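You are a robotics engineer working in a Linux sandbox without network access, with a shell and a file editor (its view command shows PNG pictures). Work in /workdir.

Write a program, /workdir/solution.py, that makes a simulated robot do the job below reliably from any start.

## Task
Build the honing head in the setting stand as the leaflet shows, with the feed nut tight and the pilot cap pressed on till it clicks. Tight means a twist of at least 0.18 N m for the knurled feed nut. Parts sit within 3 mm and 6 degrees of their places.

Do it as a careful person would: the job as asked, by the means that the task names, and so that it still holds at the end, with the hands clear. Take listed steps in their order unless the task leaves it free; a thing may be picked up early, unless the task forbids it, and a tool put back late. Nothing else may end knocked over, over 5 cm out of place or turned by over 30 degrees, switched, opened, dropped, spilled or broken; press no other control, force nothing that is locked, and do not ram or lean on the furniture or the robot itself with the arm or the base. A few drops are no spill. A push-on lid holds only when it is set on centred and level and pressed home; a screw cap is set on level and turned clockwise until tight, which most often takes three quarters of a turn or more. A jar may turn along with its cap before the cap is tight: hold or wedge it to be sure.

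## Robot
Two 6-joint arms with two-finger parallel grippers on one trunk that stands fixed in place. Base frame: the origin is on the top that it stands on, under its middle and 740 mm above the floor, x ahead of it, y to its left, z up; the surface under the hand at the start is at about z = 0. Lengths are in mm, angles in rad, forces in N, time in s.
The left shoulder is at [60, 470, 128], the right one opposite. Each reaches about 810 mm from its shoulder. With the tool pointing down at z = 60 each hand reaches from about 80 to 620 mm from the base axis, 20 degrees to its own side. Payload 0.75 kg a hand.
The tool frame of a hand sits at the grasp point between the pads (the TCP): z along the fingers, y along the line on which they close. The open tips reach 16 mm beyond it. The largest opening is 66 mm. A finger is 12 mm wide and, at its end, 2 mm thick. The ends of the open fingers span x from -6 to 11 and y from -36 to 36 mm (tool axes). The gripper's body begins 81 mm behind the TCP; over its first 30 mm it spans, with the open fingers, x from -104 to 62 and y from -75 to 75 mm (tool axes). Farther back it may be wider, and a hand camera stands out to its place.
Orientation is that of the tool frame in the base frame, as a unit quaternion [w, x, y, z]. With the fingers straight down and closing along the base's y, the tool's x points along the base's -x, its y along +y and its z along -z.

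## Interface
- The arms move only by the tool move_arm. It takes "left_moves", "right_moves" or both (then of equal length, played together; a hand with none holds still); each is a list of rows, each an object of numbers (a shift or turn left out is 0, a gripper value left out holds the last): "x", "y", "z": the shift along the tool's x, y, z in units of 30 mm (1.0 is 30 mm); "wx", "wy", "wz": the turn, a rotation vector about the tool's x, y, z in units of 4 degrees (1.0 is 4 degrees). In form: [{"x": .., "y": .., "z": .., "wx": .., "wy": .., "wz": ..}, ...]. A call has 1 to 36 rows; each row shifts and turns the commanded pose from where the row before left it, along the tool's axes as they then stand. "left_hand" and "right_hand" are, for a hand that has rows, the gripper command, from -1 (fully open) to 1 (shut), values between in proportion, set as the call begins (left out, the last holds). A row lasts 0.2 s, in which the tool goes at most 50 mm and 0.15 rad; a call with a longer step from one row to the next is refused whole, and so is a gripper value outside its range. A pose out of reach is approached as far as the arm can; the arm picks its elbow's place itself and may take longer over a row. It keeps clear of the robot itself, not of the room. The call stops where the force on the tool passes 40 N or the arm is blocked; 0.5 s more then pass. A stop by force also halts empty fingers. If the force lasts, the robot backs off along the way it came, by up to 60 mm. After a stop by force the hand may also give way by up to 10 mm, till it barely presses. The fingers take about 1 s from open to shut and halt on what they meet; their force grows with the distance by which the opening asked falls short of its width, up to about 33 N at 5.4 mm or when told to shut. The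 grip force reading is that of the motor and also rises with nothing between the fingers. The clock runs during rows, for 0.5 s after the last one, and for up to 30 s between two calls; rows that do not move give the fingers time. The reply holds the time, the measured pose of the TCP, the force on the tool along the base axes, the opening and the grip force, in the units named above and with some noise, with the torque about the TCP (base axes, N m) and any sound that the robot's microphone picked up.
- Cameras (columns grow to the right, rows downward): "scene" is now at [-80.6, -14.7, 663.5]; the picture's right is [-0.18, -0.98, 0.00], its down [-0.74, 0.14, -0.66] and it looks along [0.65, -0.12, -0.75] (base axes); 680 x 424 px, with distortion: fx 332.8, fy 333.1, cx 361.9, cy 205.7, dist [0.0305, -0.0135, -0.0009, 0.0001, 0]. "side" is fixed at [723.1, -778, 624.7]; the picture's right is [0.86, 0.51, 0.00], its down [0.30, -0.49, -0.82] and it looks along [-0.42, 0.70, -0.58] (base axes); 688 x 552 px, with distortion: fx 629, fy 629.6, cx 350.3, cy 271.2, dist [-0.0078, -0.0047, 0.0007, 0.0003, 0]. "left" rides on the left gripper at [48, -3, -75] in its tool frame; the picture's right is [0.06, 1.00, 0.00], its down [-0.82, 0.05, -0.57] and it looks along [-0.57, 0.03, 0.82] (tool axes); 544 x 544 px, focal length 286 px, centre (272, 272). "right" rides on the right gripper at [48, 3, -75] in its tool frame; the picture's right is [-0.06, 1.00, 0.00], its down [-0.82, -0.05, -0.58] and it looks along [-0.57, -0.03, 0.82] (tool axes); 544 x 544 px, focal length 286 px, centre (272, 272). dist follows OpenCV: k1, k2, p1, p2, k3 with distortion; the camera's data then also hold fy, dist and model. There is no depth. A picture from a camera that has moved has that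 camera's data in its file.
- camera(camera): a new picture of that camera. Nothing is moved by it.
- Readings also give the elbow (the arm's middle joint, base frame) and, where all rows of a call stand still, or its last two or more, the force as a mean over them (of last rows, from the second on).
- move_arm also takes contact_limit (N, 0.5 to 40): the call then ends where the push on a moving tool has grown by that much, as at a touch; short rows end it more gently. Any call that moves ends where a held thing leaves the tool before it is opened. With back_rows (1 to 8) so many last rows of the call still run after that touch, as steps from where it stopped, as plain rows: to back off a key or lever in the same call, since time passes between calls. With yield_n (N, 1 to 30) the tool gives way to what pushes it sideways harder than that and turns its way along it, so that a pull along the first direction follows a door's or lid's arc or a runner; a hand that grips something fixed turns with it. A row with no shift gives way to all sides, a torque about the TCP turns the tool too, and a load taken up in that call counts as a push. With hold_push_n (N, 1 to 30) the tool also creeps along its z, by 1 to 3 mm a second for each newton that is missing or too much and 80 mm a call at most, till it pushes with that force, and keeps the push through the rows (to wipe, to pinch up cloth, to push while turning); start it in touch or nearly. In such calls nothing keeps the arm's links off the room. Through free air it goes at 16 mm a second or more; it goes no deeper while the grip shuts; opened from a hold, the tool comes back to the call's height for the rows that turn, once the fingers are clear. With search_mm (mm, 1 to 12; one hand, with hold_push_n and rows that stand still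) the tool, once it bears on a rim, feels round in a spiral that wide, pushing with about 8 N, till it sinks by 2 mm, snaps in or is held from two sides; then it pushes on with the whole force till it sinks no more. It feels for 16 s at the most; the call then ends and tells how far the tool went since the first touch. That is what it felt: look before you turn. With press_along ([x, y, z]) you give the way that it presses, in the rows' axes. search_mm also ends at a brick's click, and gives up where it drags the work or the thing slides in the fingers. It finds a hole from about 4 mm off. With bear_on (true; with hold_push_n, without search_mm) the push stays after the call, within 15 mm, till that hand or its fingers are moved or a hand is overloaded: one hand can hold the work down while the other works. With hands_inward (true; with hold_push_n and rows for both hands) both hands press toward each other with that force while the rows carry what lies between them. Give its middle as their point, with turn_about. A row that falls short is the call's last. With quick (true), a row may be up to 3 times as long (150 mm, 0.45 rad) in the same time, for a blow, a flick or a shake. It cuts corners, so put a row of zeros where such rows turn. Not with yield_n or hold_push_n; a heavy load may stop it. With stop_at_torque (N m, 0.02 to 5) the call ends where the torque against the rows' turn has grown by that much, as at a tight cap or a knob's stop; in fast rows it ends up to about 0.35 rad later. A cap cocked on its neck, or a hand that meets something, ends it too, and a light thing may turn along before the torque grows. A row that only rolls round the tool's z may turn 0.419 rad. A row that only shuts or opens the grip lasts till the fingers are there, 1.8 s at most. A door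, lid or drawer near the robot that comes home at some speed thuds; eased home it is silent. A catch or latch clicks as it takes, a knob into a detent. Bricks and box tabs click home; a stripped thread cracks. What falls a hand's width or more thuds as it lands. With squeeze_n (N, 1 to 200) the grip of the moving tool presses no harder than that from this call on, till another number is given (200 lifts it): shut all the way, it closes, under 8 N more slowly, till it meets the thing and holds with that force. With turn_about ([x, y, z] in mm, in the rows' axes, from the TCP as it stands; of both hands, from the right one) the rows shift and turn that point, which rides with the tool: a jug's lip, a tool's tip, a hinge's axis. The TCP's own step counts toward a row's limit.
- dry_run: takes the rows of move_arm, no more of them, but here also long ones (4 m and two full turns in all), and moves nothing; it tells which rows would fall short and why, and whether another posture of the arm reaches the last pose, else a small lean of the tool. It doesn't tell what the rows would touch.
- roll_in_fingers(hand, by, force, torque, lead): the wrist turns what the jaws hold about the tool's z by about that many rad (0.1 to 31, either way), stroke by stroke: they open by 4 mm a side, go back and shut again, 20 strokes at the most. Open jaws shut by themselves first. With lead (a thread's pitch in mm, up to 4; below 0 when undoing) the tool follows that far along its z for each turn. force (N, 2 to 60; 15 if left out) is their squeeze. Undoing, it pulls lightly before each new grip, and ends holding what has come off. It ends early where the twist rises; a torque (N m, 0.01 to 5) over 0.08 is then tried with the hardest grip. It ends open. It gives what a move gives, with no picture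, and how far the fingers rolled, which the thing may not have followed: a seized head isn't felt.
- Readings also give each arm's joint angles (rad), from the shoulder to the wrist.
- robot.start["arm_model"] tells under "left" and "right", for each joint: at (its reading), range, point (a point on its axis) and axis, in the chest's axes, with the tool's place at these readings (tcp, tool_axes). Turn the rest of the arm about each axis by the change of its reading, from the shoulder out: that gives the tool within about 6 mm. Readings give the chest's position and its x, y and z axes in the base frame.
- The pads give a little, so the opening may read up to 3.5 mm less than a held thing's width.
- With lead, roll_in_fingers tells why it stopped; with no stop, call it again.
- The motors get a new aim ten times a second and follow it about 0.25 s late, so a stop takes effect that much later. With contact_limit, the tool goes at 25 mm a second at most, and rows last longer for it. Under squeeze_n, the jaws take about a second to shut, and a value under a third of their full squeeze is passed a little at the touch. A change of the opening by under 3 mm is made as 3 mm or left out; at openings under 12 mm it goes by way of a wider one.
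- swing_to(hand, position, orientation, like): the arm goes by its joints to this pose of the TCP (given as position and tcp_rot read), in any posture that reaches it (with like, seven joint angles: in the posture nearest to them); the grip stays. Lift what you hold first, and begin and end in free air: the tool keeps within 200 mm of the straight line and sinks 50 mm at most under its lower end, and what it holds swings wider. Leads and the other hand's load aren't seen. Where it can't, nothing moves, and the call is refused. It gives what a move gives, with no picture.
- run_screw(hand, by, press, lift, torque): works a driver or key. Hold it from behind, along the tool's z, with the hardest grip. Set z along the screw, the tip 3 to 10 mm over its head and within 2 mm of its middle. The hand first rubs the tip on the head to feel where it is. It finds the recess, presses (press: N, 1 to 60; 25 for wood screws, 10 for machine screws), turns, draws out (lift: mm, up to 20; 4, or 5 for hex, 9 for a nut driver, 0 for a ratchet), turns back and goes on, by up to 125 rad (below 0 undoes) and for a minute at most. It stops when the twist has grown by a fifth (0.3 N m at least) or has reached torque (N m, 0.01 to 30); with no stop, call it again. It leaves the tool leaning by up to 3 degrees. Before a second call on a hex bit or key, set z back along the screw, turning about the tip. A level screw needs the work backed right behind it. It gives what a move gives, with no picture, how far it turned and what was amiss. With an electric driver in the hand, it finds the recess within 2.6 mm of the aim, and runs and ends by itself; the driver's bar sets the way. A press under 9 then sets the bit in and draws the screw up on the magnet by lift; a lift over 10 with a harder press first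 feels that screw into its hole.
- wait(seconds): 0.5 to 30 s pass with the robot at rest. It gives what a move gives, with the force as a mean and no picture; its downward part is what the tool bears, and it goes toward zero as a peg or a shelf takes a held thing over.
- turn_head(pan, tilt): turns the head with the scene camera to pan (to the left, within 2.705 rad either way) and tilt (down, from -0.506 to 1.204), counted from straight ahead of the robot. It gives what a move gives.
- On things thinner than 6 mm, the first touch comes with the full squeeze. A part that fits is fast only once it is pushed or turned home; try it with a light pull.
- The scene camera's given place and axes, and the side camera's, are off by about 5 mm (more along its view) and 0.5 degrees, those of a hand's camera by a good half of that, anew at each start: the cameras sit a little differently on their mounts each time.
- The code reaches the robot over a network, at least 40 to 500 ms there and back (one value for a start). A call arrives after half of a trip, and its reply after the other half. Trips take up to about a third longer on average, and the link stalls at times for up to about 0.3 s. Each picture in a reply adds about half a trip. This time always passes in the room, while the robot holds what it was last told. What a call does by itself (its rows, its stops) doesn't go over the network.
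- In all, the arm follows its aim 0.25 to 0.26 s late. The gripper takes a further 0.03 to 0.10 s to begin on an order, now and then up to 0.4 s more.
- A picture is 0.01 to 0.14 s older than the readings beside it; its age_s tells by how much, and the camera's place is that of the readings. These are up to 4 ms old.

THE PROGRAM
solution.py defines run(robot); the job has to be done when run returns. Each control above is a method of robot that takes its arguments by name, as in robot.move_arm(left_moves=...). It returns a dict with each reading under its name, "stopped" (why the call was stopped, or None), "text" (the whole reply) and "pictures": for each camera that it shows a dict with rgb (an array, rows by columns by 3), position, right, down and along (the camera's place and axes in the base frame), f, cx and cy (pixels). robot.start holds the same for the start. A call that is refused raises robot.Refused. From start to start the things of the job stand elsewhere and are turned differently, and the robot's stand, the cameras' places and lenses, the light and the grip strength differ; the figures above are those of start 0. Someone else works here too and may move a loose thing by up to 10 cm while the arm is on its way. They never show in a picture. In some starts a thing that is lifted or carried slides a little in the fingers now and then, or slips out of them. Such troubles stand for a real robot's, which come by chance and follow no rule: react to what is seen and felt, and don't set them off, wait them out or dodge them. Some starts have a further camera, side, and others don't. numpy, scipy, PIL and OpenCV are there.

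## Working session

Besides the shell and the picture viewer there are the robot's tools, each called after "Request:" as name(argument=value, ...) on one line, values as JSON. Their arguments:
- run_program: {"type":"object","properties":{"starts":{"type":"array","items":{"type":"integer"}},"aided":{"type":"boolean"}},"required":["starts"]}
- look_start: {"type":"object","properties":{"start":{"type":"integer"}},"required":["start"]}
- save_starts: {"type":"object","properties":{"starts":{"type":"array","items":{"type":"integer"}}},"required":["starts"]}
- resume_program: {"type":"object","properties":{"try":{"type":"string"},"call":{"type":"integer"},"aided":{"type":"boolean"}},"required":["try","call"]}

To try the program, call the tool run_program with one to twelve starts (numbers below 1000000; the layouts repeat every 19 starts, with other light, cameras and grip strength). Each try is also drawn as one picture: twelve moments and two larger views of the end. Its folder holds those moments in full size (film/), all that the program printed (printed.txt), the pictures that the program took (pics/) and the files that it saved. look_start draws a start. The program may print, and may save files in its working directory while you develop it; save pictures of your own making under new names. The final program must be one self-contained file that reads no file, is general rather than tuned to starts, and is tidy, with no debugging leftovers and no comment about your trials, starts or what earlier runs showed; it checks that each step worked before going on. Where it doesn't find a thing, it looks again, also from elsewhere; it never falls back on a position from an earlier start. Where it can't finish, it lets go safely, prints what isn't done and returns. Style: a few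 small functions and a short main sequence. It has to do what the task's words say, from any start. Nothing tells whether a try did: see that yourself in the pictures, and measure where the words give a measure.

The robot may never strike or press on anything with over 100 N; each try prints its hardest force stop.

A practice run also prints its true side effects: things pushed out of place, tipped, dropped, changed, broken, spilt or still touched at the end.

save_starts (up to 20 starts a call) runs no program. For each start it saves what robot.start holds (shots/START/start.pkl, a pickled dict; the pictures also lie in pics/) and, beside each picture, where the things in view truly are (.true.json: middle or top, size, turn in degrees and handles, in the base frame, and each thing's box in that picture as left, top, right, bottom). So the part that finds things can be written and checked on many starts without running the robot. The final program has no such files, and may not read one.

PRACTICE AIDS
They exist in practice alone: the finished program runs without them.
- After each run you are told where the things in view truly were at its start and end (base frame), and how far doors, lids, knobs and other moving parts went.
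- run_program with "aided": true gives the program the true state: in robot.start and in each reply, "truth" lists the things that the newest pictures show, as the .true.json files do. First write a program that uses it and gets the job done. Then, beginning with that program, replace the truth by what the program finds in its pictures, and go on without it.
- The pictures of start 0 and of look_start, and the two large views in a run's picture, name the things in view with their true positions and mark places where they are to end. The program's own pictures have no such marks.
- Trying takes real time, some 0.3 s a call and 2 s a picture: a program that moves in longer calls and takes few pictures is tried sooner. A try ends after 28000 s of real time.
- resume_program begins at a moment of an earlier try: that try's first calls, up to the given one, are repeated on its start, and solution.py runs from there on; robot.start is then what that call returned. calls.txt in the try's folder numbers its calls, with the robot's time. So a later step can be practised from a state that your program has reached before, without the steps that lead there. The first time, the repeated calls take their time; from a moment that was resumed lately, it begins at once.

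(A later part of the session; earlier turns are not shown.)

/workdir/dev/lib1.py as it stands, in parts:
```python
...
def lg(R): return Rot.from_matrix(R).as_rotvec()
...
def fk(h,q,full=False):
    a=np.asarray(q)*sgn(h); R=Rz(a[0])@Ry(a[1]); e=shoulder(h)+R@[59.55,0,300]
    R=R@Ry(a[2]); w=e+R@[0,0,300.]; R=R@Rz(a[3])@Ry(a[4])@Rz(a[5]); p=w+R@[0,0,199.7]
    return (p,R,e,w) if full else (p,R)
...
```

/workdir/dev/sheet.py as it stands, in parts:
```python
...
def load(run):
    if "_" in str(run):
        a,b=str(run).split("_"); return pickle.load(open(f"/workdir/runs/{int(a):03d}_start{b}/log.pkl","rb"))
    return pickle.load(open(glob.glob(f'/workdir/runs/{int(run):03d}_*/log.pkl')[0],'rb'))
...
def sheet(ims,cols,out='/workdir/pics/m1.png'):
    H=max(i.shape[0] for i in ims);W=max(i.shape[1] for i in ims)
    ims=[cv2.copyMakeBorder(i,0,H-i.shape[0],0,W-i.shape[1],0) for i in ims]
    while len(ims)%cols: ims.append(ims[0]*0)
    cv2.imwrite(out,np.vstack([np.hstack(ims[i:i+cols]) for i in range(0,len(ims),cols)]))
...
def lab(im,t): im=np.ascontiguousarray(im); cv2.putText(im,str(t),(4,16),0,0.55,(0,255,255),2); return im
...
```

```bash
cd /workdir; python3 -c "
import pickle,numpy as np,glob
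np.set_printoptions(precision=1,suppress=True,linewidth=170)
D=pickle.load(open(sorted(glob.glob('runs/*'))[-1]+'/log.pkl','rb'))
q0={}
for h,tag,t,qc,q,F,M in D:
    q0.setdefault(h,qc)
    print(h[0],tag[:2],'%.1f'%t,'q',*['%6.1f'%v for v in (q-q0[h])*1000],' lag',*['%6.1f'%v for v in (qc-q)*1000])
"
```

```text
l st 6.9 q   -5.4   15.8   -1.8   -0.8    6.5    1.2  lag    5.4  -15.8    1.8    0.8   -6.5   -1.2
l cr 8.0 q   -5.2   15.6   -2.1   -1.0    6.9    1.6  lag    5.2  -15.6    2.1    1.0   -6.9   -1.6
l cr 9.2 q   -4.1   14.3   -0.4   -4.1    4.5    3.1  lag    4.1  -14.3    0.4    4.1   -4.5   -3.1
l cr 10.8 q   -3.8   13.5    0.7   -4.1    4.0    3.2  lag    3.8  -13.5   -0.7    4.1   -4.0   -3.2
l cr 13.4 q   -4.1   12.4    1.7   -1.8    4.0    2.2  lag    4.1  -12.4   -1.7    1.8   -4.0   -2.2
l cr 19.1 q   -3.4   12.1   -0.8   -2.0    6.9    1.1  lag    3.4  -12.1    0.8    2.0   -6.9   -1.1
l cr 29.7 q   -3.0    7.5    3.6    0.2    2.8   -1.5  lag    3.0   -7.5   -3.6   -0.2   -2.8    1.5
l st 30.6 q   -3.4    7.6    9.4    3.5    4.4    0.8  lag    5.4   -3.6   -4.4    4.5    3.6    7.2
l st 31.6 q   -0.2    7.4   19.3    9.9    7.4    9.7  lag    4.2    0.6   -9.3    6.1    8.6    6.3
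l st 32.4 q    0.4    7.7   19.1   15.5   21.5   22.3  lag    5.6    4.3   -4.1    8.5    2.5    1.7
l st 33.3 q    4.4    7.5   21.4   25.4   28.5   30.3  lag    3.6    8.5   -1.4    6.6    3.5    1.7
l st 34.2 q    4.4   10.7   20.3   32.6   40.3   36.4  lag    5.6    9.3    4.7    7.4   -0.3    3.6
l st 35.0 q    6.2   12.0   34.6   40.2   41.8   43.3  lag    5.8   12.0   -4.6    7.8    6.2    4.7
l st 35.8 q    8.3   17.7   34.0   47.2   53.0   53.8  lag    5.7   10.3    1.0    8.8    3.0    2.2
l st 36.7 q   11.3   18.4   42.8   57.7   57.6   60.0  lag    4.7   13.6   -2.8    6.3    6.4    4.0
l st 37.5 q   12.2   25.3   46.3   64.9   67.8   70.8  lag    5.8   10.7   -1.3    7.1    4.2    1.2
l st 38.5 q   16.9   30.2   49.3   66.6   75.6   78.0  lag    3.1    9.8    0.7   13.4    4.4    2.0
l st 39.3 q   16.1   29.1   56.1   72.4   67.7   73.6  lag    1.9    6.9  -11.1   -0.4    4.3   -1.6
l st 40.2 q   17.2   29.8   46.7   62.0   69.4   68.5  lag   -1.2    2.2   -6.7    2.0   -5.4   -4.5
l st 41.0 q   17.4   29.0   47.9   54.4   58.1   62.3  lag   -3.4   -1.0  -12.9    1.6   -2.1   -6.3
l st 41.9 q   16.3   28.7   41.5   42.4   53.5   53.5  lag   -4.3   -4.7  -11.5    5.6   -5.5   -5.5
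l st 42.7 q   15.0   28.8   35.5   38.6   39.5   43.9  lag   -5.0   -8.8  -10.5    1.4    0.5   -3.9
l st 43.6 q   11.8   28.4   32.6   30.9   36.2   32.6  lag   -3.8  -12.4  -12.6    1.1   -4.2   -0.6
l st 44.4 q    8.8   25.6   30.4   23.9   26.4   24.7  lag   -2.8  -13.6  -15.4    0.1   -2.4   -0.7
l st 45.2 q    8.9   22.0   22.6   17.6   16.4   13.4  lag   -4.9  -14.0  -12.6   -1.6   -0.4    2.6
l st 46.0 q    7.9   17.4   19.6    1.0    8.9   14.6  lag   -5.9  -13.4  -14.6    7.0   -0.9   -6.6
l st 47.0 q    1.3   16.5   13.7    0.0    3.0   -3.6  lag   -1.3  -16.5  -13.7   -0.0   -3.0    3.6
l st 47.8 q    2.1   13.0    7.1   -7.0   -6.0   -8.2  lag   -4.1  -17.0  -12.1   -1.0   -2.0    0.2
l st 48.9 q    0.7    9.9    0.3  -14.6  -12.2  -14.2  lag   -4.7  -17.9  -10.3   -1.4   -3.8   -1.8
l st 49.7 q   -0.7    2.9   -0.4  -27.3  -23.5  -18.6  lag   -5.3  -14.9  -14.6    3.3   -0.5   -5.4
l st 50.5 q   -2.7    2.5  -13.0  -34.4  -22.2  -24.9  lag   -5.3  -18.5   -7.0    2.4   -9.8   -7.1
l st 51.5 q   -6.7   -6.7  -11.3  -33.1  -39.2  -45.3  lag   -3.3  -13.3  -13.7   -6.9   -0.8    5.3
l st 52.3 q   -6.7  -11.0  -10.2  -51.2  -51.8  -42.9  lag   -5.3  -13.0  -19.8    3.2    3.8   -5.1
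l st 53.2 q   -7.6   -9.1  -17.0  -47.7  -41.0  -45.1  lag   -2.4  -10.9   -8.0    7.7    1.0    5.1
l st 54.0 q   -7.7  -11.1  -14.0  -36.9  -37.8  -36.0  lag   -0.3   -4.9   -6.0    4.9    5.8    4.0
l st 54.9 q   -7.6  -10.5  -14.9  -31.0  -23.5  -28.7  lag    1.6   -1.5   -0.1    7.0   -0.5    4.7
l st 55.8 q   -8.6  -10.6  -10.4  -16.5  -14.6  -25.4  lag    4.6    2.6    0.4    0.5   -1.4    9.4
l st 56.6 q   -7.4  -10.9   -0.4   -6.7  -12.2  -22.5  lag    5.4    6.9   -4.6   -1.3    4.2   14.5
l st 57.4 q   -6.3  -11.3    3.2   -1.7    0.9   -8.6  lag    6.3   11.3   -3.2    1.7   -0.9    8.6
l st 58.2 q   -5.6   -3.3    1.3    2.6   14.1    3.1  lag    7.6    7.3    3.7    5.4   -6.1    4.9
l st 59.1 q   -1.0   -2.9   15.2    8.9   10.5   11.3  lag    5.0   10.9   -5.2    7.1    5.5    4.7
l st 59.9 q   -0.5    0.7   17.6   20.8   21.3   18.3  lag    6.5   11.3   -2.6    3.2    2.7    5.7
l st 60.8 q    3.5    4.7   19.8   22.5   33.9   30.9  lag    4.5   11.3    0.2    9.5   -1.9    1.1
l st 61.6 q    3.6    9.1   22.3   36.9   40.7   29.8  lag    6.4   10.9    2.7    3.1   -0.7   10.2
l st 62.5 q    5.7    9.6   35.4   44.8   41.7   38.7  lag    6.3   14.4   -5.4    3.2    6.3    9.3
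l cr 63.6 q    7.9    9.5   35.7   44.1   42.4   41.3  lag    4.1   14.5   -5.7    3.9    5.6    6.7
l cr 64.8 q    8.1    9.4   37.0   44.3   41.3   40.9  lag    3.9   14.6   -7.0    3.7    6.7    7.1
l cr 66.4 q    9.2   10.1   36.3   41.6   41.1   42.8  lag    2.8   13.9   -6.3    6.4    6.9    5.2
l cr 69.0 q    9.1   10.3   39.0   44.9   40.0   40.8  lag    2.9   13.7   -9.0    3.1    8.0    7.2
l cr 74.7 q    9.8   11.9   38.5   42.5   42.8   44.2  lag    2.2   12.1   -8.5    5.5    5.2    3.8
l ju 76.0 q   -5.5   -0.3  -12.9  -32.6  -20.7  -29.0  lag   -2.5  -15.7   -7.1    0.6  -11.3   -3.0
l cr 77.1 q   -5.9   -3.8  -11.3  -33.0  -26.3  -31.6  lag   -2.1  -12.2   -8.7    1.0   -5.7   -0.4
l ju 78.2 q    5.3   11.5   25.0   39.2   51.3   39.7  lag    6.7   12.5    5.0    8.8   -3.3    8.3
l cr 79.3 q    6.5   11.2   26.8   36.3   51.0   44.4  lag    5.5   12.8    3.2   11.7   -3.0    3.6
l ju 80.7 q  -25.7  -37.5  -57.9 -106.0 -104.7 -111.8  lag   -2.3  -18.5  -12.1   -6.0   -7.3   -0.2
l cr 81.9 q  -26.5  -37.3  -62.8 -102.2 -102.4 -116.1  lag   -1.5  -18.7   -7.2   -9.8   -9.6    4.1
l ju 83.3 q    8.9   12.1   31.3   34.2   39.7   42.2  lag    3.1   11.9   -1.3   13.8    8.3    5.8
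l cr 84.4 q    8.7   11.9   35.2   45.9   41.3   43.9  lag    3.3   12.1   -5.2    2.1    6.7    4.1
l ju 85.5 q   -6.0    0.6  -10.1  -37.1  -22.7  -20.0  lag   -2.0  -16.6   -9.9    5.1   -9.3  -12.0
l cr 86.6 q   -6.3   -1.7  -11.4  -37.9  -23.7  -27.3  lag   -1.7  -14.3   -8.6    5.9   -8.3   -4.7
l ju 87.6 q  -12.9  -10.7  -25.4  -54.3  -47.4  -55.5  lag   -1.1  -17.3   -9.6   -1.7   -8.6   -0.5
l cr 88.7 q  -13.7  -12.9  -24.0  -55.8  -50.2  -57.9  lag   -0.3  -15.1  -11.0   -0.2   -5.8    1.9
l ju 89.5 q  -18.9  -29.5  -30.8  -72.8  -75.5  -80.7  lag   -1.1  -10.5  -19.2   -7.2   -4.5    0.7
l cr 90.7 q  -19.7  -30.4  -31.2  -73.8  -75.2  -84.0  lag   -0.3   -9.6  -18.8   -6.2   -4.8    4.0
l ju 91.7 q   -4.3  -12.3   22.4   13.0    6.1    3.1  lag    8.3   20.3  -12.4    3.0    9.9   12.9
l cr 92.8 q   -4.3  -10.2   22.5   13.0   11.7    6.9  lag    8.3   18.2  -12.5    3.0    4.3    9.1
l ju 93.7 q    4.3    5.6   30.4   29.1   38.2   37.3  lag    5.7   14.4   -5.4   10.9    1.8    2.7
l cr 94.8 q    4.4    6.5   30.0   29.8   41.4   37.9  lag    5.6   13.5   -5.0   10.2   -1.4    2.1
l ju 95.6 q    8.0   14.4   49.0   59.9   54.1   51.7  lag    8.0   17.6   -9.0    4.1    9.9   12.3
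l cr 96.8 q    9.8   17.0   51.6   60.6   57.3   57.4  lag    6.2   15.0  -11.6    3.4    6.7    6.6
r st 104.3 q   -4.3  -12.4   20.1    0.0   -5.0   -6.9  lag    4.3   12.4  -20.1   -0.0    5.0    6.9
r cr 105.4 q   -4.0  -11.7   18.9    0.0   -4.4   -6.6  lag    4.0   11.7  -18.9   -0.0    4.4    6.6
r cr 106.5 q   -4.5  -10.4   18.0    0.0   -4.8   -7.1  lag    4.5   10.4  -18.0   -0.0    4.8    7.1
r cr 108.2 q   -4.4   -9.5   16.1    0.0   -3.8   -7.0  lag    4.4    9.5  -16.1   -0.0    3.8    7.0
r cr 110.8 q   -3.8   -7.4   12.1    0.0   -1.9   -6.4  lag    3.8    7.4  -12.1   -0.0    1.9    6.4
r cr 116.5 q   -3.7   -7.2   10.6    0.0   -3.3   -6.3  lag    3.7    7.2  -10.6    0.0    3.3    6.3
r cr 127.1 q   -2.6   -5.9    7.7   -1.4   -3.2   -5.3  lag    2.6    5.9   -7.7    1.4    3.2    5.3
r st 127.9 q   -3.9   -6.1    8.9    1.5    1.4    1.5  lag    5.9   10.1   -3.9    6.5    6.6    6.5
r st 128.8 q   -0.6   -5.4   11.8    7.3    9.1   13.4  lag    4.6   13.4   -1.8    8.7    6.9    2.6
r st 129.6 q    0.7   -2.1   15.7   20.4   14.3   15.7  lag    5.3   14.1   -0.7    3.6    9.7    8.3
r st 130.4 q    1.0    7.5   14.8   25.3   26.6   28.7  lag    7.0    8.5    5.2    6.7    5.4    3.3
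r st 131.3 q    4.0    8.6   26.7   35.9   31.6   32.0  lag    6.0   11.4   -1.7    4.1    8.4    8.0
r st 132.1 q    6.6   11.8   31.3   42.6   37.4   45.3  lag    5.4   12.2   -1.3    5.4   10.6    2.7
r st 132.9 q    9.0   19.2   31.1   49.4   49.7   49.9  lag    5.0    8.8    3.9    6.6    6.3    6.1
r st 133.8 q    9.9   27.3   33.1   60.9   63.1   59.7  lag    6.1    4.7    6.9    3.1    0.9    4.3
r st 134.6 q   11.3   26.4   38.5   68.6   65.1   63.6  lag    6.7    9.6    6.5    3.4    6.9    8.4
r st 135.4 q   17.0   33.2   40.3   74.2   78.2   79.8  lag    3.0    6.8    9.7    5.8    1.8    0.2
r st 136.3 q   16.6   32.7   43.4   69.8   74.5   78.9  lag    1.4    3.3    1.6    2.2   -2.5   -6.9
r st 137.2 q   16.9   32.3   43.8   64.7   65.0   74.5  lag   -0.9   -0.3   -3.8   -0.7   -1.0  -10.5
r st 138.0 q   16.7   32.9   43.0   54.0   58.9   69.5  lag   -2.7   -4.9   -8.0    2.0   -2.9  -13.5
r st 138.8 q   16.6   33.4   42.3   48.2   46.7   56.8  lag   -4.6   -9.4  -12.3   -0.2    1.3   -8.8
r st 139.7 q   14.8   31.8   41.7   42.8   39.6   44.4  lag   -4.8  -11.8  -16.7   -2.8    0.4   -4.4
r st 140.5 q   14.5   30.2   29.0   30.6   34.4   43.7  lag   -6.5  -14.2   -9.0    1.4   -2.4  -11.7
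r st 141.4 q   12.2   23.1   28.8   26.4   22.2   31.3  lag   -6.2  -11.1  -13.8   -2.4    1.8   -7.3
r st 142.2 q   11.3   20.5   22.7   16.0   15.7   31.7  lag   -7.3  -12.5  -12.7   -0.0    0.3  -15.7
r st 143.0 q   10.1   15.8   18.8    5.3    9.1   17.7  lag   -8.1  -11.8  -13.8    2.7   -1.1   -9.7
r st 144.1 q    9.3   14.0    8.6   -3.8    1.5    8.4  lag   -9.3  -14.0   -8.6    3.8   -1.5   -8.4
r st 144.9 q    5.8   10.1    4.4   -9.8   -4.5    4.5  lag   -7.8  -14.1   -9.4    1.8   -3.5  -12.5
r st 145.8 q    5.6    8.6   -7.8  -19.9   -9.1   -6.6  lag   -9.6  -16.6   -2.2    3.9   -6.9   -9.4
r st 146.6 q    1.9    1.8   -8.8  -27.0  -19.8  -12.8  lag   -7.9  -13.8   -6.2    3.0   -4.2  -11.2
r st 147.5 q   -4.5   -0.8  -16.5  -29.5  -24.0  -27.6  lag   -3.5  -15.2   -3.5   -2.5   -8.0   -4.4
r st 148.4 q   -5.3   -4.1  -22.0  -37.6  -32.3  -37.3  lag   -4.7  -15.9   -3.0   -2.4   -7.7   -2.7
r st 149.2 q   -6.7   -8.8  -22.7  -48.5  -44.2  -41.7  lag   -5.3  -15.2   -7.3    0.5   -3.8   -6.3
r st 150.1 q   -7.2   -9.6  -22.3  -44.2  -45.2  -41.8  lag   -2.8  -10.4   -2.7    4.2    5.2    1.8
r st 150.9 q   -7.3  -10.1  -21.3  -37.4  -35.6  -37.3  lag   -0.7   -5.9    1.3    5.4    3.6    5.3
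r st 151.8 q   -5.9   -9.9  -21.5  -30.8  -25.4  -27.4  lag   -0.1   -2.1    6.5    6.8    1.4    3.4
r st 152.7 q   -6.6  -10.3  -16.3  -18.2  -23.0  -21.2  lag    2.6    2.3    6.3    2.2    7.0    5.2
r st 153.5 q   -6.9   -9.5  -11.2  -11.4  -13.2  -12.7  lag    4.9    5.5    6.2    3.4    5.2    4.7
r st 154.3 q   -5.5  -10.6    0.7   -7.2  -11.3   -4.7  lag    5.5   10.6   -0.7    7.2   11.3    4.7
r st 155.2 q   -3.4   -7.6    3.0    1.4    0.3    8.2  lag    5.4   11.6    2.0    6.6    7.7   -0.2
r st 156.0 q   -2.0   -1.0    9.2   10.2   10.0   12.3  lag    6.0    9.0    0.8    5.8    6.0    3.7
r st 156.8 q    0.2    0.2   13.2   19.0   16.0   15.1  lag    5.8   11.8    1.8    5.0    8.0    8.9
r st 157.7 q    1.2    3.7   18.8   28.1   26.3   26.7  lag    6.8   12.3    1.2    3.9    5.7    5.3
r st 158.5 q    5.6   12.4   19.7   31.8   36.4   33.4  lag    4.4    7.6    5.3    8.2    3.6    6.6
r st 159.3 q    6.3   13.8   27.9   44.1   43.3   42.9  lag    5.7   10.2    2.1    3.9    4.7    5.1
r cr 160.5 q    4.5   15.6   27.5   45.5   46.1   41.3  lag    7.5    8.4    2.5    2.5    1.9    6.7
r cr 161.6 q    5.5   16.2   27.3   44.2   47.0   42.2  lag    6.5    7.8    2.7    3.8    1.0    5.8
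r cr 163.2 q    5.7   16.0   28.3   44.2   46.3   42.4  lag    6.3    8.0    1.7    3.8    1.7    5.6
r cr 165.9 q    6.9   16.1   28.9   44.3   45.6   43.5  lag    5.1    7.9    1.1    3.7    2.4    4.5
r cr 171.5 q    7.4   17.4   29.8   44.5   46.1   44.0  lag    4.6    6.6    0.2    3.5    1.9    4.0
r ju 172.6 q   -3.2    0.4  -13.5  -28.2  -23.7  -22.3  lag   -4.8  -16.4   -6.5   -3.8   -8.3   -9.7
r cr 173.7 q   -3.5   -0.9  -13.5  -31.1  -28.1  -20.8  lag   -4.5  -15.1   -6.5   -0.9   -3.9  -11.2
r ju 174.7 q    6.8   13.7   24.0   42.6   43.0   43.4  lag    5.2   10.3    6.0    5.4    5.0    4.6
r cr 175.9 q    6.7   16.0   27.9   45.6   45.2   41.4  lag    5.3    8.0    2.1    2.4    2.8    6.6
r ju 177.1 q  -21.1  -42.1  -55.6 -108.6 -107.0 -103.8  lag   -6.9  -13.9  -14.4   -3.4   -5.0   -8.2
r cr 178.3 q  -22.0  -43.3  -55.9 -109.3 -109.9 -106.6  lag   -6.0  -12.7  -14.1   -2.7   -2.1   -5.4
r ju 179.5 q    8.2   13.6   24.4   42.5   42.6   40.8  lag    3.8   10.4    5.6    5.5    5.4    7.2
r cr 180.6 q    8.1   13.8   26.1   45.5   43.5   40.9  lag    3.9   10.2    3.9    2.5    4.5    7.1
r ju 181.7 q   -1.2   -4.3  -10.3  -32.5  -26.4  -22.5  lag   -6.8  -11.7   -9.7    0.5   -5.6   -9.5
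r cr 182.8 q   -1.3   -3.0  -14.6  -33.9  -25.0  -22.8  lag   -6.7  -13.0   -5.4    1.9   -7.0   -9.2
r ju 183.7 q   -7.6  -13.7  -22.8  -53.5  -53.7  -51.0  lag   -6.4  -14.3  -12.2   -2.5   -2.3   -5.0
r cr 184.8 q   -8.5  -14.6  -25.6  -54.8  -54.3  -52.1  lag   -5.5  -13.4   -9.4   -1.2   -1.7   -3.9
r ju 185.6 q  -14.7  -25.9  -34.5  -76.4  -79.5  -68.6  lag   -5.3  -14.1  -15.5   -3.6   -0.5  -11.4
r cr 186.8 q  -15.0  -25.3  -38.3  -79.1  -79.3  -69.3  lag   -5.0  -14.7  -11.7   -0.9   -0.7  -10.7
r ju 187.8 q    0.6   -3.6    9.5   10.2    6.6   14.9  lag    3.4   11.6    0.5    5.8    9.4    1.1
r cr 189.0 q    1.6   -3.6   12.3   11.6    5.3   15.9  lag    2.4   11.6   -2.3    4.4   10.7    0.1
r ju 189.9 q    8.6   11.6   23.0   32.2   36.6   38.4  lag    1.4    8.4    2.0    7.8    3.4    1.6
r cr 191.1 q    8.0   10.4   26.1   37.9   34.5   40.2  lag    2.0    9.6   -1.1    2.1    5.5   -0.2
r ju 191.9 q   13.1   21.3   38.0   57.9   52.7   62.8  lag    2.9   10.7    2.0    6.1   11.3    1.2
r cr 193.0 q   12.8   21.1   40.1   59.3   52.3   62.1  lag    3.2   10.9   -0.1    4.7   11.7    1.9
```

```bash
cd /workdir/dev; python3 -c "
from lib1 import *
import glob
np.set_printoptions(precision=1,suppress=True,linewidth=170)
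D=pickle.load(open('../runs/008_start0/log.pkl','rb'))
q0={}
for i,(h,tag,t,qc,q,F,M) in enumerate(D):
    q0.setdefault(h,qc)
    p,R=fk(h,q); pc,Rc=fk(h,qc); p0,R0=fk(h,q0[h])
    if i<20 or 44<i<52 or 70<=i<90: print(h[0],tag[:2],'%.1f'%t,'p',*['%6.1f'%v for v in (p-p0)],' lag',*['%6.1f'%v for v in (pc-p)],' rot lag',*['%6.1f'%v for v in lg(Rc@R.T)*1000],F)
"; head -30 ../runs/008_start0/calls.txt; ls -la --time-style=full-iso ../runs/007_start0/ ../runs/007_start12 ../runs/008_start0 | cut -c20-; tail -2 ../runs/007_start0/calls.txt ../runs/007_start12/calls.txt
```

```text
l st 6.9 p    3.1    0.6   -9.1  lag   -3.1   -0.6    9.1  rot lag  -17.5  -10.4   -3.7 [ 5.5 -8.   1.6]
l cr 8.0 p    3.0    0.6   -8.9  lag   -3.0   -0.6    8.9  rot lag  -17.5  -10.4   -3.7 [ 4.6 -7.8  0.9]
l cr 9.2 p    2.9    0.6   -8.8  lag   -2.9   -0.6    8.8  rot lag  -17.5   -7.7   -4.7 [ 4.7 -6.8  1.1]
l cr 10.8 p    2.7    0.7   -8.8  lag   -2.7   -0.7    8.8  rot lag  -17.5   -7.7   -4.7 [ 4.8 -6.5  1.9]
l cr 13.4 p    2.4    0.8   -8.4  lag   -2.4   -0.8    8.4  rot lag  -16.2   -9.1   -4.2 [ 3.6 -7.   1.8]
l cr 19.1 p    1.9    0.7   -7.5  lag   -1.9   -0.7    7.5  rot lag  -16.2   -8.1   -1.6 [ 3.2 -4.9  0.4]
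l cr 29.7 p    1.3    0.9   -6.1  lag   -1.3   -0.9    6.1  rot lag  -11.7   -6.3   -0.7 [ 2.3 -2.9  0. ]
l st 30.6 p    0.4    1.7   -8.4  lag   -3.7   -1.5    3.8  rot lag   -6.2    6.0   -1.2 [ 2.7 -4.5  0.1]
l st 31.6 p   -3.3    2.2  -12.2  lag   -3.3   -1.8    3.0  rot lag   -3.8    8.8   -2.7 [ 3.8 -6.2  2. ]
l st 32.4 p   -6.1    3.3  -13.2  lag   -3.8   -2.6   -0.5  rot lag   -2.1    9.7   -5.0 [ 0.8 -1.1  0.1]
l st 33.3 p  -10.6    2.8  -14.0  lag   -2.7   -1.7   -4.1  rot lag    5.5   12.0   -3.5 [ 1.1 -0.9  1.3]
l st 34.2 p  -12.8    3.3  -15.9  lag   -3.9   -1.9   -6.6  rot lag    8.3   15.5   -2.3 [1.  0.1 2.8]
l st 35.0 p  -16.1    4.5  -21.9  lag   -4.0   -2.6   -4.9  rot lag    7.6   16.2   -4.4 [0.3 0.1 2.3]
l st 35.8 p  -19.3    4.4  -25.3  lag   -4.2   -2.1   -5.8  rot lag    7.9   16.0   -4.7 [-0.4  0.5  1.9]
l st 36.7 p  -23.6    4.8  -28.7  lag   -3.4   -1.9   -6.6  rot lag   11.5   16.2   -3.9 [ 0.9 -0.4  2.1]
l st 37.5 p  -26.4    5.5  -34.2  lag   -4.0   -2.1   -5.2  rot lag    7.8   13.5   -6.1 [-1.2  3.3 -0.1]
l st 38.5 p  -30.2    5.6  -38.5  lag   -3.7   -1.6   -5.0  rot lag    6.1   20.1   -2.3 [ 1.3 -1.3  3. ]
l st 39.3 p  -30.2    5.4  -39.5  lag   -0.2   -2.0    0.1  rot lag   -0.5   -1.4   -5.2 [ 1.6 -0.9  1.5]
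l st 40.2 p  -28.7    4.7  -37.2  lag    1.7   -1.8    1.9  rot lag   -9.6   -5.6    0.2 [-2.7  5.2 -2.4]
l st 41.0 p  -26.5    4.0  -36.9  lag    3.0   -1.7    5.8  rot lag  -15.0  -10.2   -0.7 [-3.5  3.9 -2.2]
l cr 63.6 p  -17.8    4.2  -20.7  lag   -2.3   -2.3   -6.1  rot lag   10.5   14.5   -1.0 [-0.9  0.1  1.4]
l cr 64.8 p  -17.9    4.2  -21.0  lag   -2.2   -2.3   -5.8  rot lag   10.5   14.5   -1.0 [0.2 1.5 1.2]
l cr 66.4 p  -18.0    4.0  -21.3  lag   -2.1   -2.1   -5.5  rot lag    9.1   15.8   -1.4 [0.1 1.1 0.6]
l cr 69.0 p  -18.5    4.0  -22.2  lag   -1.6   -2.1   -4.6  rot lag    9.2   13.1   -0.5 [0.7 1.9 0.4]
l cr 74.7 p  -18.8    4.2  -23.3  lag   -1.3   -2.3   -3.5  rot lag    4.6   11.3   -1.1 [0.1 1.5 0.3]
l ju 76.0 p   10.7   -0.2    5.6  lag    2.2   -0.1   13.4  rot lag  -28.7  -18.6    4.4 [ 1.7 -2.1 -1.7]
l cr 77.1 p   11.3   -0.2    7.6  lag    1.6   -0.1   11.4  rot lag  -22.9  -12.9    3.9 [ 0.4 -2.9 -2.4]
r st 104.3 p   -0.7   -4.2   -0.8  lag    0.7    4.2    0.8  rot lag    2.3   -1.6   -2.6 [-4.  -7.  -2.8]
r cr 105.4 p   -0.7   -4.0   -0.7  lag    0.7    4.0    0.7  rot lag    2.3   -1.6   -2.6 [-4.6 -6.3 -2.8]
r cr 106.5 p   -0.3   -3.8   -1.0  lag    0.3    3.8    1.0  rot lag    2.3   -1.6   -2.6 [-4.3 -6.2 -3.5]
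r cr 108.2 p   -0.2   -3.6   -0.8  lag    0.2    3.6    0.8  rot lag    2.3   -1.6   -2.6 [-4.2 -5.3 -3.1]
r cr 110.8 p   -0.1   -3.0   -0.5  lag    0.1    3.0    0.5  rot lag    2.3   -1.6   -2.6 [-3.8 -5.4 -2. ]
r cr 116.5 p    0.2   -2.5   -0.1  lag   -0.2    2.5    0.1  rot lag   -0.0    0.0   -2.6 [-2.3 -4.6 -2. ]
r cr 127.1 p    0.4   -1.9    0.2  lag   -0.4    1.9   -0.2  rot lag   -0.3    2.0   -2.6 [-0.7 -3.3 -1.3]
r st 127.9 p   -0.3   -2.8   -0.1  lag   -2.9    2.5   -3.1  rot lag   -6.9   12.6   -0.1 [ 0.7 -1.2  0. ]
r st 128.8 p   -3.5   -3.0   -1.2  lag   -2.9    2.3   -5.1  rot lag  -10.5   17.6    2.7 [1.4 1.3 3.1]
r st 129.6 p   -6.9   -2.4   -3.7  lag   -2.7    1.3   -5.6  rot lag  -17.4   15.8   -2.5 [0.9 1.3 2.2]
r st 130.4 p   -8.6   -2.9   -7.3  lag   -4.2    1.3   -5.0  rot lag  -12.3   16.1    4.1 [ 0.7 -0.3  2.7]
r st 131.3 p  -13.1   -3.6  -11.1  lag   -3.0    1.5   -4.1  rot lag  -13.3   13.1   -1.5 [ 0.8 -0.1  1.8]
r st 132.1 p  -16.1   -3.7  -13.6  lag   -3.2    1.1   -4.4  rot lag  -15.0   16.3    3.3 [1.6 0.4 3.1]
r st 132.9 p  -19.0   -3.9  -16.3  lag   -3.5    0.8   -4.5  rot lag  -12.7   15.6   -0.6 [1.  0.2 1.8]
r st 133.8 p  -22.5   -4.4  -19.7  lag   -3.3    0.7   -3.8  rot lag   -9.3    9.2    2.0 [-0.3 -0.9  0.4]
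r st 134.6 p  -25.1   -4.5  -20.7  lag   -3.9    0.2   -5.4  rot lag  -18.4   14.8   -1.1 [1.2 0.5 1.5]
r st 135.4 p  -29.3   -4.7  -23.5  lag   -2.9   -0.2   -5.2  rot lag  -12.1   14.9    2.9 [0.9 0.1 2. ]
r st 136.3 p  -28.4   -5.2  -24.3  lag   -0.6    0.9   -1.8  rot lag    0.2    3.8    8.0 [ 0.  -1.4 -0.2]
r st 137.2 p  -26.7   -4.2  -24.6  lag    0.9    0.5    1.1  rot lag    5.2   -2.5    9.4 [0.5 1.1 0.3]
r st 138.0 p  -24.1   -4.2  -24.9  lag    1.6    1.1    4.1  rot lag   15.7   -6.0   10.5 [ 0.2 -1.  -1.7]
1 2.2 s move_arm
2 6.0 s move_arm
3 6.9 s move_arm
4 8.0 s wait
5 9.2 s wait
6 10.8 s wait
7 13.4 s wait
8 19.1 s wait
9 29.7 s wait
10 30.6 s move_arm
11 31.6 s move_arm
12 32.4 s move_arm
13 33.3 s move_arm
14 34.2 s move_arm
15 35.0 s move_arm
16 35.8 s move_arm
17 36.7 s move_arm
18 37.5 s move_arm
19 38.5 s move_arm
20 39.3 s move_arm
21 40.2 s move_arm
22 41.0 s move_arm
23 41.9 s move_arm
24 42.7 s move_arm
25 43.6 s move_arm
26 44.4 s move_arm
27 45.2 s move_arm
28 46.0 s move_arm
29 47.0 s move_arm
30 47.8 s move_arm
:

 agent     4096 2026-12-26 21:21:40.646826984 +0000 .
 agent     4096 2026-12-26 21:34:27.882859344 +0000 ..
 agent     6111 1970-01-01 00:00:00.000000000 +0000 calls.txt
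 agent     4096 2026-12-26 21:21:40.622826983 +0000 film
 agent  1258552 1970-01-01 00:00:00.000000000 +0000 film.png
 agent 84205224 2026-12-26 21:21:19.742826102 +0000 log.pkl
 agent    11244 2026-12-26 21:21:16.960244346 +0000 log.txt
 agent    12288 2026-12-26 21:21:19.592962829 +0000 pics
 agent        0 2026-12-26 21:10:48.271672264 +0000 printed.txt
 agent     7563 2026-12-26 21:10:47.949192663 +0000 solution.py

:

 agent     4096 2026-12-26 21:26:08.842838296 +0000 .
 agent     4096 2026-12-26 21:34:27.882859344 +0000 ..
 agent     6135 1970-01-01 00:00:00.000000000 +0000 calls.txt
 agent     4096 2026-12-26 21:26:08.814838295 +0000 film
 agent  1259024 1970-01-01 00:00:00.000000000 +0000 film.png
 agent 84214498 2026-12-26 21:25:43.554837229 +0000 log.pkl
 agent    12362 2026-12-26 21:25:39.815236635 +0000 log.txt
 agent    12288 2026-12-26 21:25:43.510981538 +0000 pics
 agent        0 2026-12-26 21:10:48.118799461 +0000 printed.txt
 agent     7563 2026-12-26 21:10:47.794317232 +0000 solution.py



 agent    4096 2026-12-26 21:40:02.510873458 +0000 .
 agent    4096 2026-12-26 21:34:27.882859344 +0000 ..
 agent    2671 1970-01-01 00:00:00.000000000 +0000 calls.txt
 agent    4096 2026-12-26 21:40:02.498873458 +0000 film
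 agent 1230569 1970-01-01 00:00:00.000000000 +0000 film.png
 agent   39620 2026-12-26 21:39:46.461915213 +0000 log.pkl
 agent   12234 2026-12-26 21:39:44.732096676 +0000 log.txt
 agent    4096 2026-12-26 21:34:28.228663465 +0000 pics
 agent     822 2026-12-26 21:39:46.461915213 +0000 printed.txt
 agent    7605 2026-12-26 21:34:27.887906181 +0000 solution.pytail: option used in invalid context -- 2
```

```bash
cd /workdir
cd dev; python3 -c "
import pickle
s=pickle.load(open('../shots/0/start.pkl','rb'))
for c,p in s['pictures'].items(): print(c,{k:v for k,v in p.items() if k!='rgb'})
print({k:v for k,v in s.items() if k not in('pictures','text')})
"; python3 sheet.py 5_7 all 0.5
```

```text
scene {'position': array([-80.6, -14.7, 663.5]), 'right': array([-0.1822, -0.9833,  0.    ]), 'down': array([-0.7366,  0.1365, -0.6624]), 'along': array([ 0.6513, -0.1207, -0.7491]), 'f': 332.8, 'cx': 361.9, 'cy': 205.7, 'fy': 333.1, 'dist': array([ 0.0305, -0.0135, -0.0009,  0.0001,  0.    ]), 'model': 'radial', 'age_s': 0.023}
right {'position': array([ 276.8, -140.3,  339.9]), 'right': array([ 0.0526,  0.9985, -0.0157]), 'down': array([ 0.8243, -0.0345,  0.5653]), 'along': array([ 0.5638, -0.0427, -0.8248]), 'f': 285.7, 'cx': 272.0, 'cy': 272.0, 'age_s': 0.048}
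left {'position': array([294.7,  82.7, 297.5]), 'right': array([-0.0547,  0.9984,  0.0182]), 'down': array([0.824 , 0.0348, 0.5655]), 'along': array([ 0.5639,  0.0459, -0.8245]), 'f': 285.7, 'cx': 272.0, 'cy': 272.0, 'age_s': 0.027}
side {'position': array([ 723.1, -778. ,  624.7]), 'right': array([0.8575, 0.5145, 0.    ]), 'down': array([ 0.2959, -0.4932, -0.8181]), 'along': array([-0.4209,  0.7015, -0.5751]), 'f': 629.0, 'cx': 350.3, 'cy': 271.2, 'fy': 629.6, 'dist': array([-0.0078, -0.0047,  0.0007,  0.0003,  0.    ]), 'model': 'radial', 'age_s': 0.061}
{'stopped': None, 'time': 0.0, 'left_position': [342.0, 86.3, 221.8], 'left_tcp_rot': [-0.006, 0.003, 1.0, 0.009], 'left_ft_force': [-0.8, 0.1, -0.5], 'left_torque': [0.04, 0.02, 0.03], 'left_opening': 65.9, 'left_grasp_force': 0.1, 'left_joint angles': [0.937, 0.452, 0.0, 0.955, 0.002, 1.758, 0.93], 'left_elbow': [169.1, 320.9, 372.0], 'right_position': [322.7, -143.8, 263.8], 'right_tcp_rot': [-0.007, -0.004, 1.0, -0.008], 'right_ft_force': [-0.4, -0.4, -0.6], 'right_torque': [0.02, 0.0, 0.0], 'right_opening': 65.9, 'right_grasp_force': 0.1, 'right_joint angles': [0.892, 0.237, 0.0, 1.14, 0.002, 1.785, 0.885], 'right_elbow': [141.1, -370.0, 406.0], 'chest position': [-0.0, -0.2, 127.9], 'chest axes': [[1.0, 0.0, 0.0], [0.0, 1.0, 0.0], [0.0, 0.0, 1.0]], 'head pan, tilt': [-0.183, 0.846], 'arm_model': {'left': {'at': [0.93672, 0.45134, 0.0, 0.95417, 0.00087, 1.7579, 0.93078], 'range': [[-3.05433, 3.05433], [-1.81514, 1.22173], [0.0, 0.0], [0.03491, 3.10669], [-3.05433, 3.05433], [-1.8326, 2.19911], [-3.05433, 3.05433]], 'point': [[60.0, 470.0, -48.0], [60.0, 470.0, 0.0], [60.0, 470.0, 0.0], [169.3, 321.4, 244.0], [286.1, 162.5, 276.9], [344.6, 83.0, 293.4], [343.1, 84.8, 188.6]], 'axis': [[0.0, 0.0, -1.0], [0.8057, 0.5924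, 0.0], [0.0, 0.0, 0.0], [0.8057, 0.5924, 0.0], [-0.5843, 0.7947, -0.1645], [0.8057, 0.5923, -0.0009], [0.0136, -0.017, 0.9998]], 'slides': [False, False, False, False, False, False, False], 'tcp': [341.9, 86.4, 93.7], 'tool_axes': [[-0.9999, 0.0053, 0.0129], [0.0056, 0.9998, 0.017], [-0.0128, 0.017, -0.9998]]}, 'right': {'at': [0.89186, 0.23736, 0.0, 1.1397, 0.00105, 1.78547, 0.88471], 'range': [[-3.05433, 3.05433], [-1.81514, 1.22173], [0.0, 0.0], [0.03491, 3.10669], [-3.05433, 3.05433], [-1.8326, 2.19911], [-3.05433, 3.05433]], 'point': [[60.0, -470.0, -48.0], [60.0, -470.0, 0.0], [60.0, -470.0, 0.0], [140.6, -370.1, 277.6], [263.9, -217.3, 316.2], [325.5, -141.0, 335.4], [324.0, -142.6, 230.7]], 'axis': [[0.0, 0.0, 1.0], [-0.7783, 0.6279, 0.0], [0.0, 0.0, 0.0], [-0.7783, 0.6279, 0.0], [0.6162, 0.7637, 0.1926], [-0.7784, 0.6278, 0.0011], [-0.0139, -0.0155, -0.9998]], 'slides': [False, False, False, False, False, False, False], 'tcp': [322.8, -144.0, 135.7], 'tool_axes': [[-0.9999, -0.0066, 0.0132], [-0.0068, 0.9999, -0.0154], [-0.0131, -0.0155, -0.9998]]}}}
```

View /workdir/pics/m1.png

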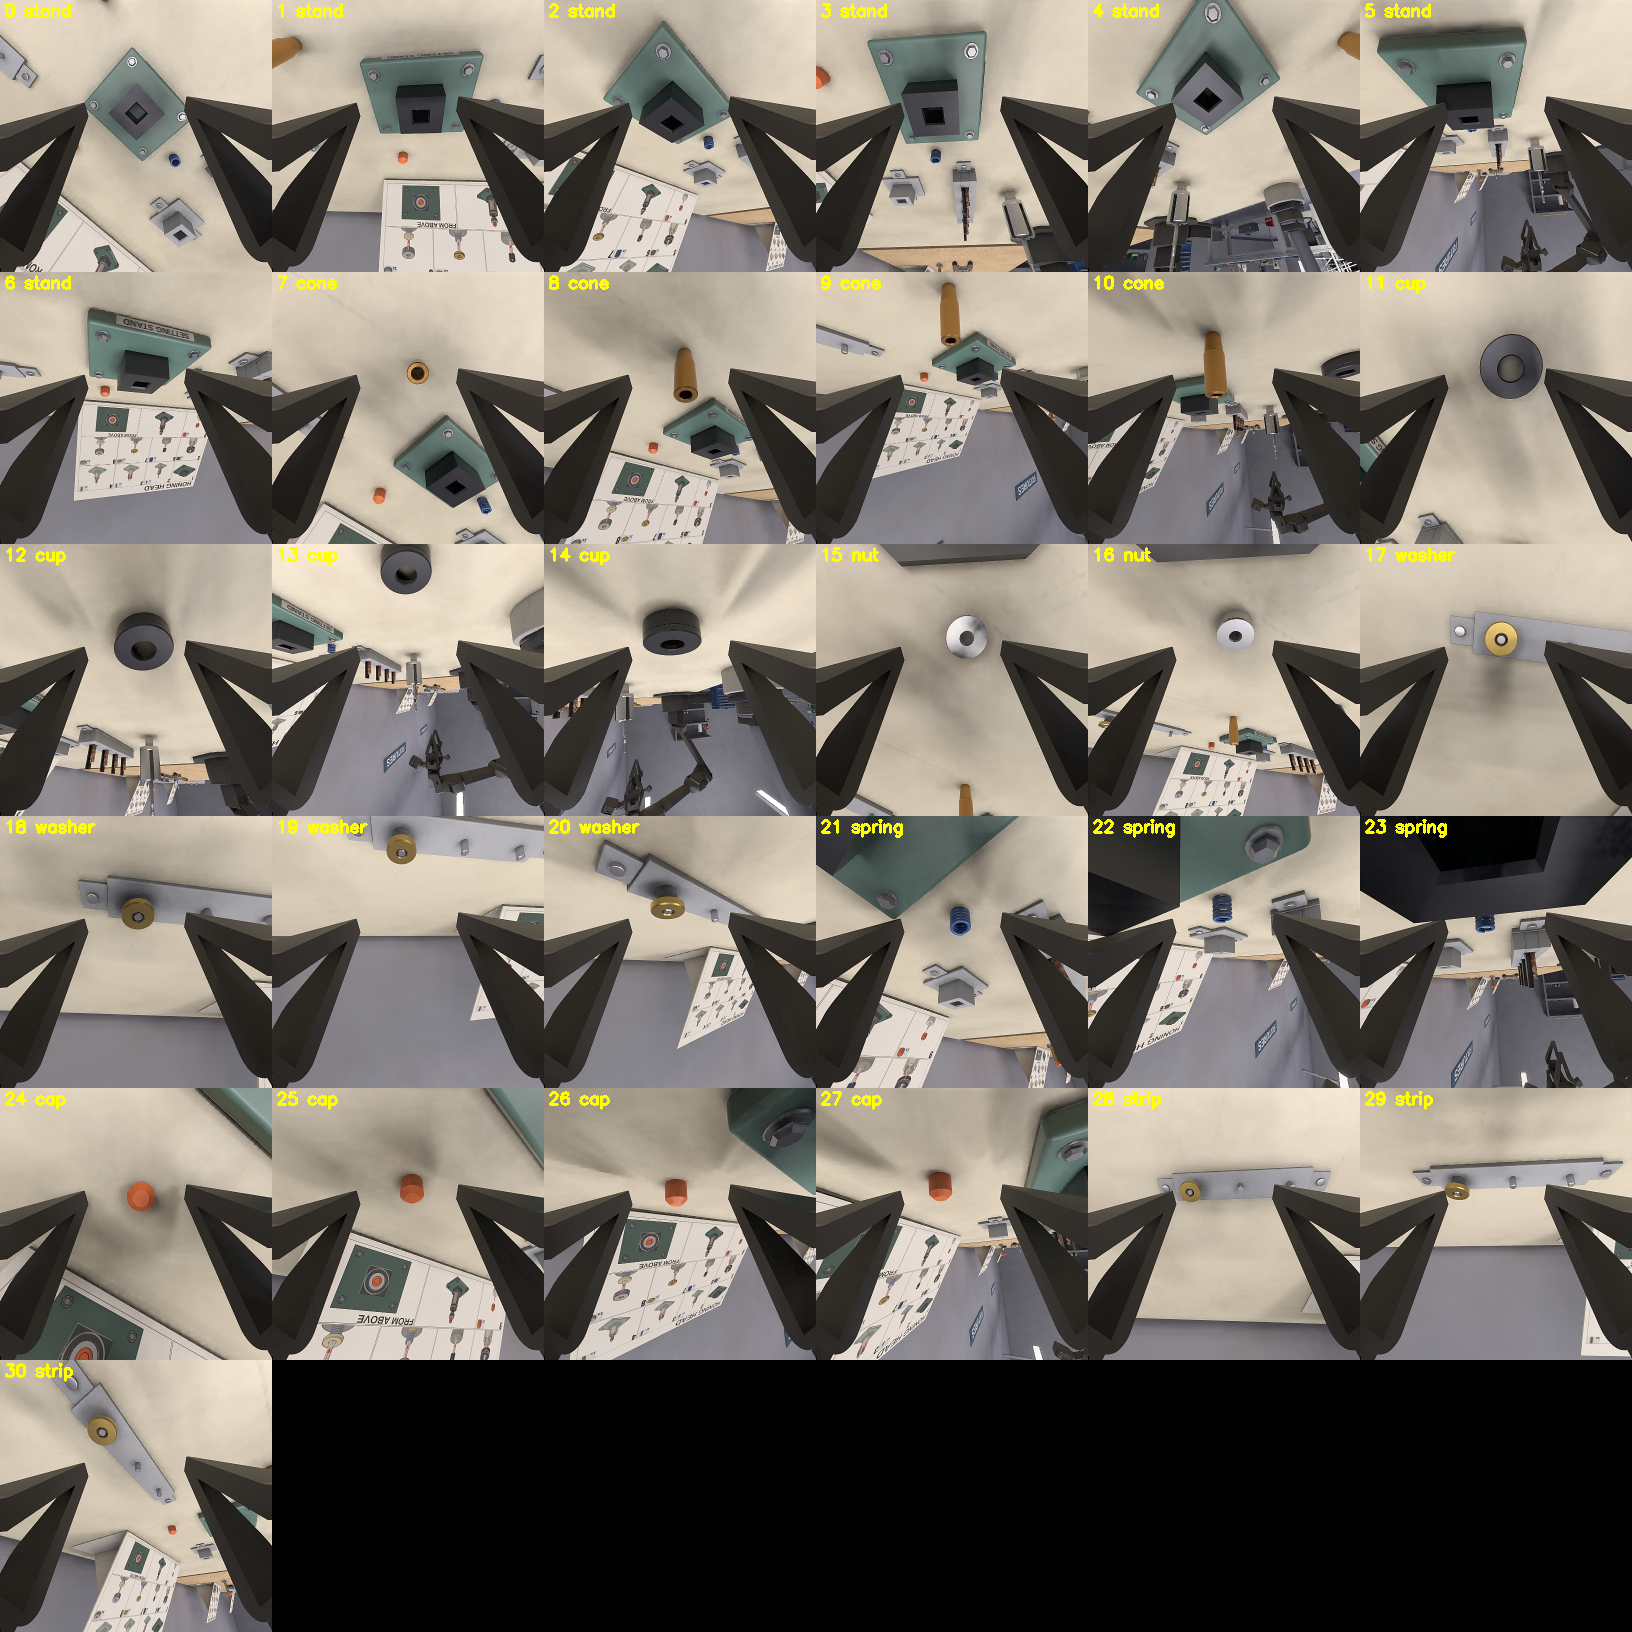

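```bash
cd /workdir/dev; python3 -c "
from sheet import *
ims=[]
for s in (1,2,4,5,8,10,11,13,14,15,16,18):
    st=pickle.load(open(f'../shots/{s}/start.pkl','rb')); p=st['pictures']['scene']
    ims.append(lab(p['rgb'][...,::-1].copy()[:,20:660],f'{s} f{p[\"f\"]:.0f}'))
sheet(ims,3)
"; grep -A12 -E '^--- (7|8|9|10|11|12|13|14|15|16|17|18) ' ../layouts.txt | grep -v 'honing stone' | sed -E 's/\[[0-9.]+, [0-9.]+, [0-9.]+\] (-?[0-9.]+ [0-9]+)$/\1/; s/^(--- [0-9]+).*/\1/; s/\.0//g' | tr '\n' ' ' | sed 's/---/\n---/g; s/  */ /g'
```

```text
--- 7 expander cone [303, -224, 25] 0 0 feed spring [383, -8, 9] -107 0 head body [242, 136, 78] -26 0 knurled feed nut [165, -362, 7] 88 0 leaflet [678, 21, 133] -92 0 pilot cap [486, -133, 9] -171 0 retaining cup [168, -127, 8] 48 0 thrust washer [450, -400, 21] -90 0 
--- 8 expander cone [292, -113, 25] -63 0 feed spring [78, -188, 9] 51 0 head body [131, 72, 78] 38 0 knurled feed nut [-11, -86, 7] 140 0 leaflet [537, 3, 133] -97 0 pilot cap [381, -220, 9] 58 0 retaining cup [89, -117, 8] 64 0 thrust washer [300, -350, 21] -90 0 
--- 9 expander cone [336, -444, 25] 16 0 feed spring [288, -148, 9] -79 0 head body [278, -75, 78] -53 0 knurled feed nut [510, -255, 7] -22 0 leaflet [666, -153, 133] -89 0 pilot cap [280, -418, 9] 64 0 retaining cup [452, -70, 8] 14 0 thrust washer [450, -400, 21] -90 0 
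--- 10 expander cone [384, -285, 31] -96 0 feed spring [413, -192, 9] -51 0 head body [362, 154, 78] -11 0 knurled feed nut [491, -415, 7] 175 0 leaflet [648, 8, 133] -90 0 pilot cap [195, -304, 9] -159 0 retaining cup [124, -44, 8] -30 0 thrust washer [403, -368, 9] -95 0 
--- 11 expander cone [188, -328, 25] 113 0 feed spring [196, -170, 9] 79 0 head body [76, -140, 78] 53 0 knurled feed nut [212, -255, 7] -83 0 leaflet [531, -213, 133] -88 0 pilot cap [150, -152, 9] -171 0 retaining cup [339, -28, 8] 131 0 thrust washer [300, -400, 21] -90 0 
--- 12 expander cone [432, -122, 25] 4 0 feed spring [324, -206, 9] -47 0 head body [58, 144, 78] 57 0 knurled feed nut [429, -251, 7] -113 0 leaflet [612, -4, 133] -89 0 pilot cap [234, -255, 9] 16 0 retaining cup [66, -274, 8] 7 0 thrust washer [348, -345, 17] -85 46 
--- 13 expander cone [321, -28, 25] -20 0 feed spring [201, -43, 9] -160 0 head body [90, 32, 78] 50 0 knurled feed nut [365, -177, 7] -178 0 leaflet [597, -127, 133] -85 0 pilot cap [259, -183, 9] 85 0 retaining cup [389, -103, 8] 30 0 thrust washer [351, -352, 15] -97 35 
--- 14 expander cone [232, -229, 25] -3 0 feed spring [209, -306, 9] -88 0 head body [463, 124, 21] -93 90 knurled feed nut [368, -159, 7] -86 0 leaflet [547, -130, 133] -88 0 pilot cap [103, -309, 9] -147 0 retaining cup [300, -61, 8] -128 0 thrust washer [304, -255, 9] -85 0 
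--- 15 expander cone [152, -78, 25] -40 0 feed spring [178, -363, 9] 124 0 head body [245, -125, 78] 54 0 knurled feed nut [427, -192, 7] -93 0 leaflet [457, 78, 133] -83 0 pilot cap [306, -149, 9] 71 0 retaining cup [525, -250, 8] 140 0 thrust washer [296, -328, 9] -89 0 
--- 16 expander cone [268, -346, 25] 142 0 feed spring [178, -56, 9] 172 0 head body [433, 20, 78] 67 0 knurled feed nut [207, -242, 7] 16 0 leaflet [595, -31, 133] -93 0 pilot cap [398, -227, 9] -76 0 retaining cup [243, -151, 8] 123 0 thrust washer [353, -334, 16] -94 36 
--- 17 expander cone [84, -5, 25] -100 0 feed spring [197, -410, 9] -23 0 head body [313, -173, 78] 67 0 knurled feed nut [37, -147, 7] 143 0 leaflet [510, -129, 133] -92 0 pilot cap [301, -358, 9] -7 0 retaining cup [154, -228, 8] 175 0 thrust washer [250, -400, 21] -90 0 
--- 18 expander cone [260, 46, 25] -66 0 feed spring [325, -137, 9] 24 0 head body [285, -12, 78] -89 0 knurled feed nut [348, -52, 7] 9 0 leaflet [540, -47, 133] -92 0 pilot cap [220, -285, 9] -96 0 retaining cup [66, -165, 8] -43 0 thrust washer [300, -350, 21] -90 0 
```

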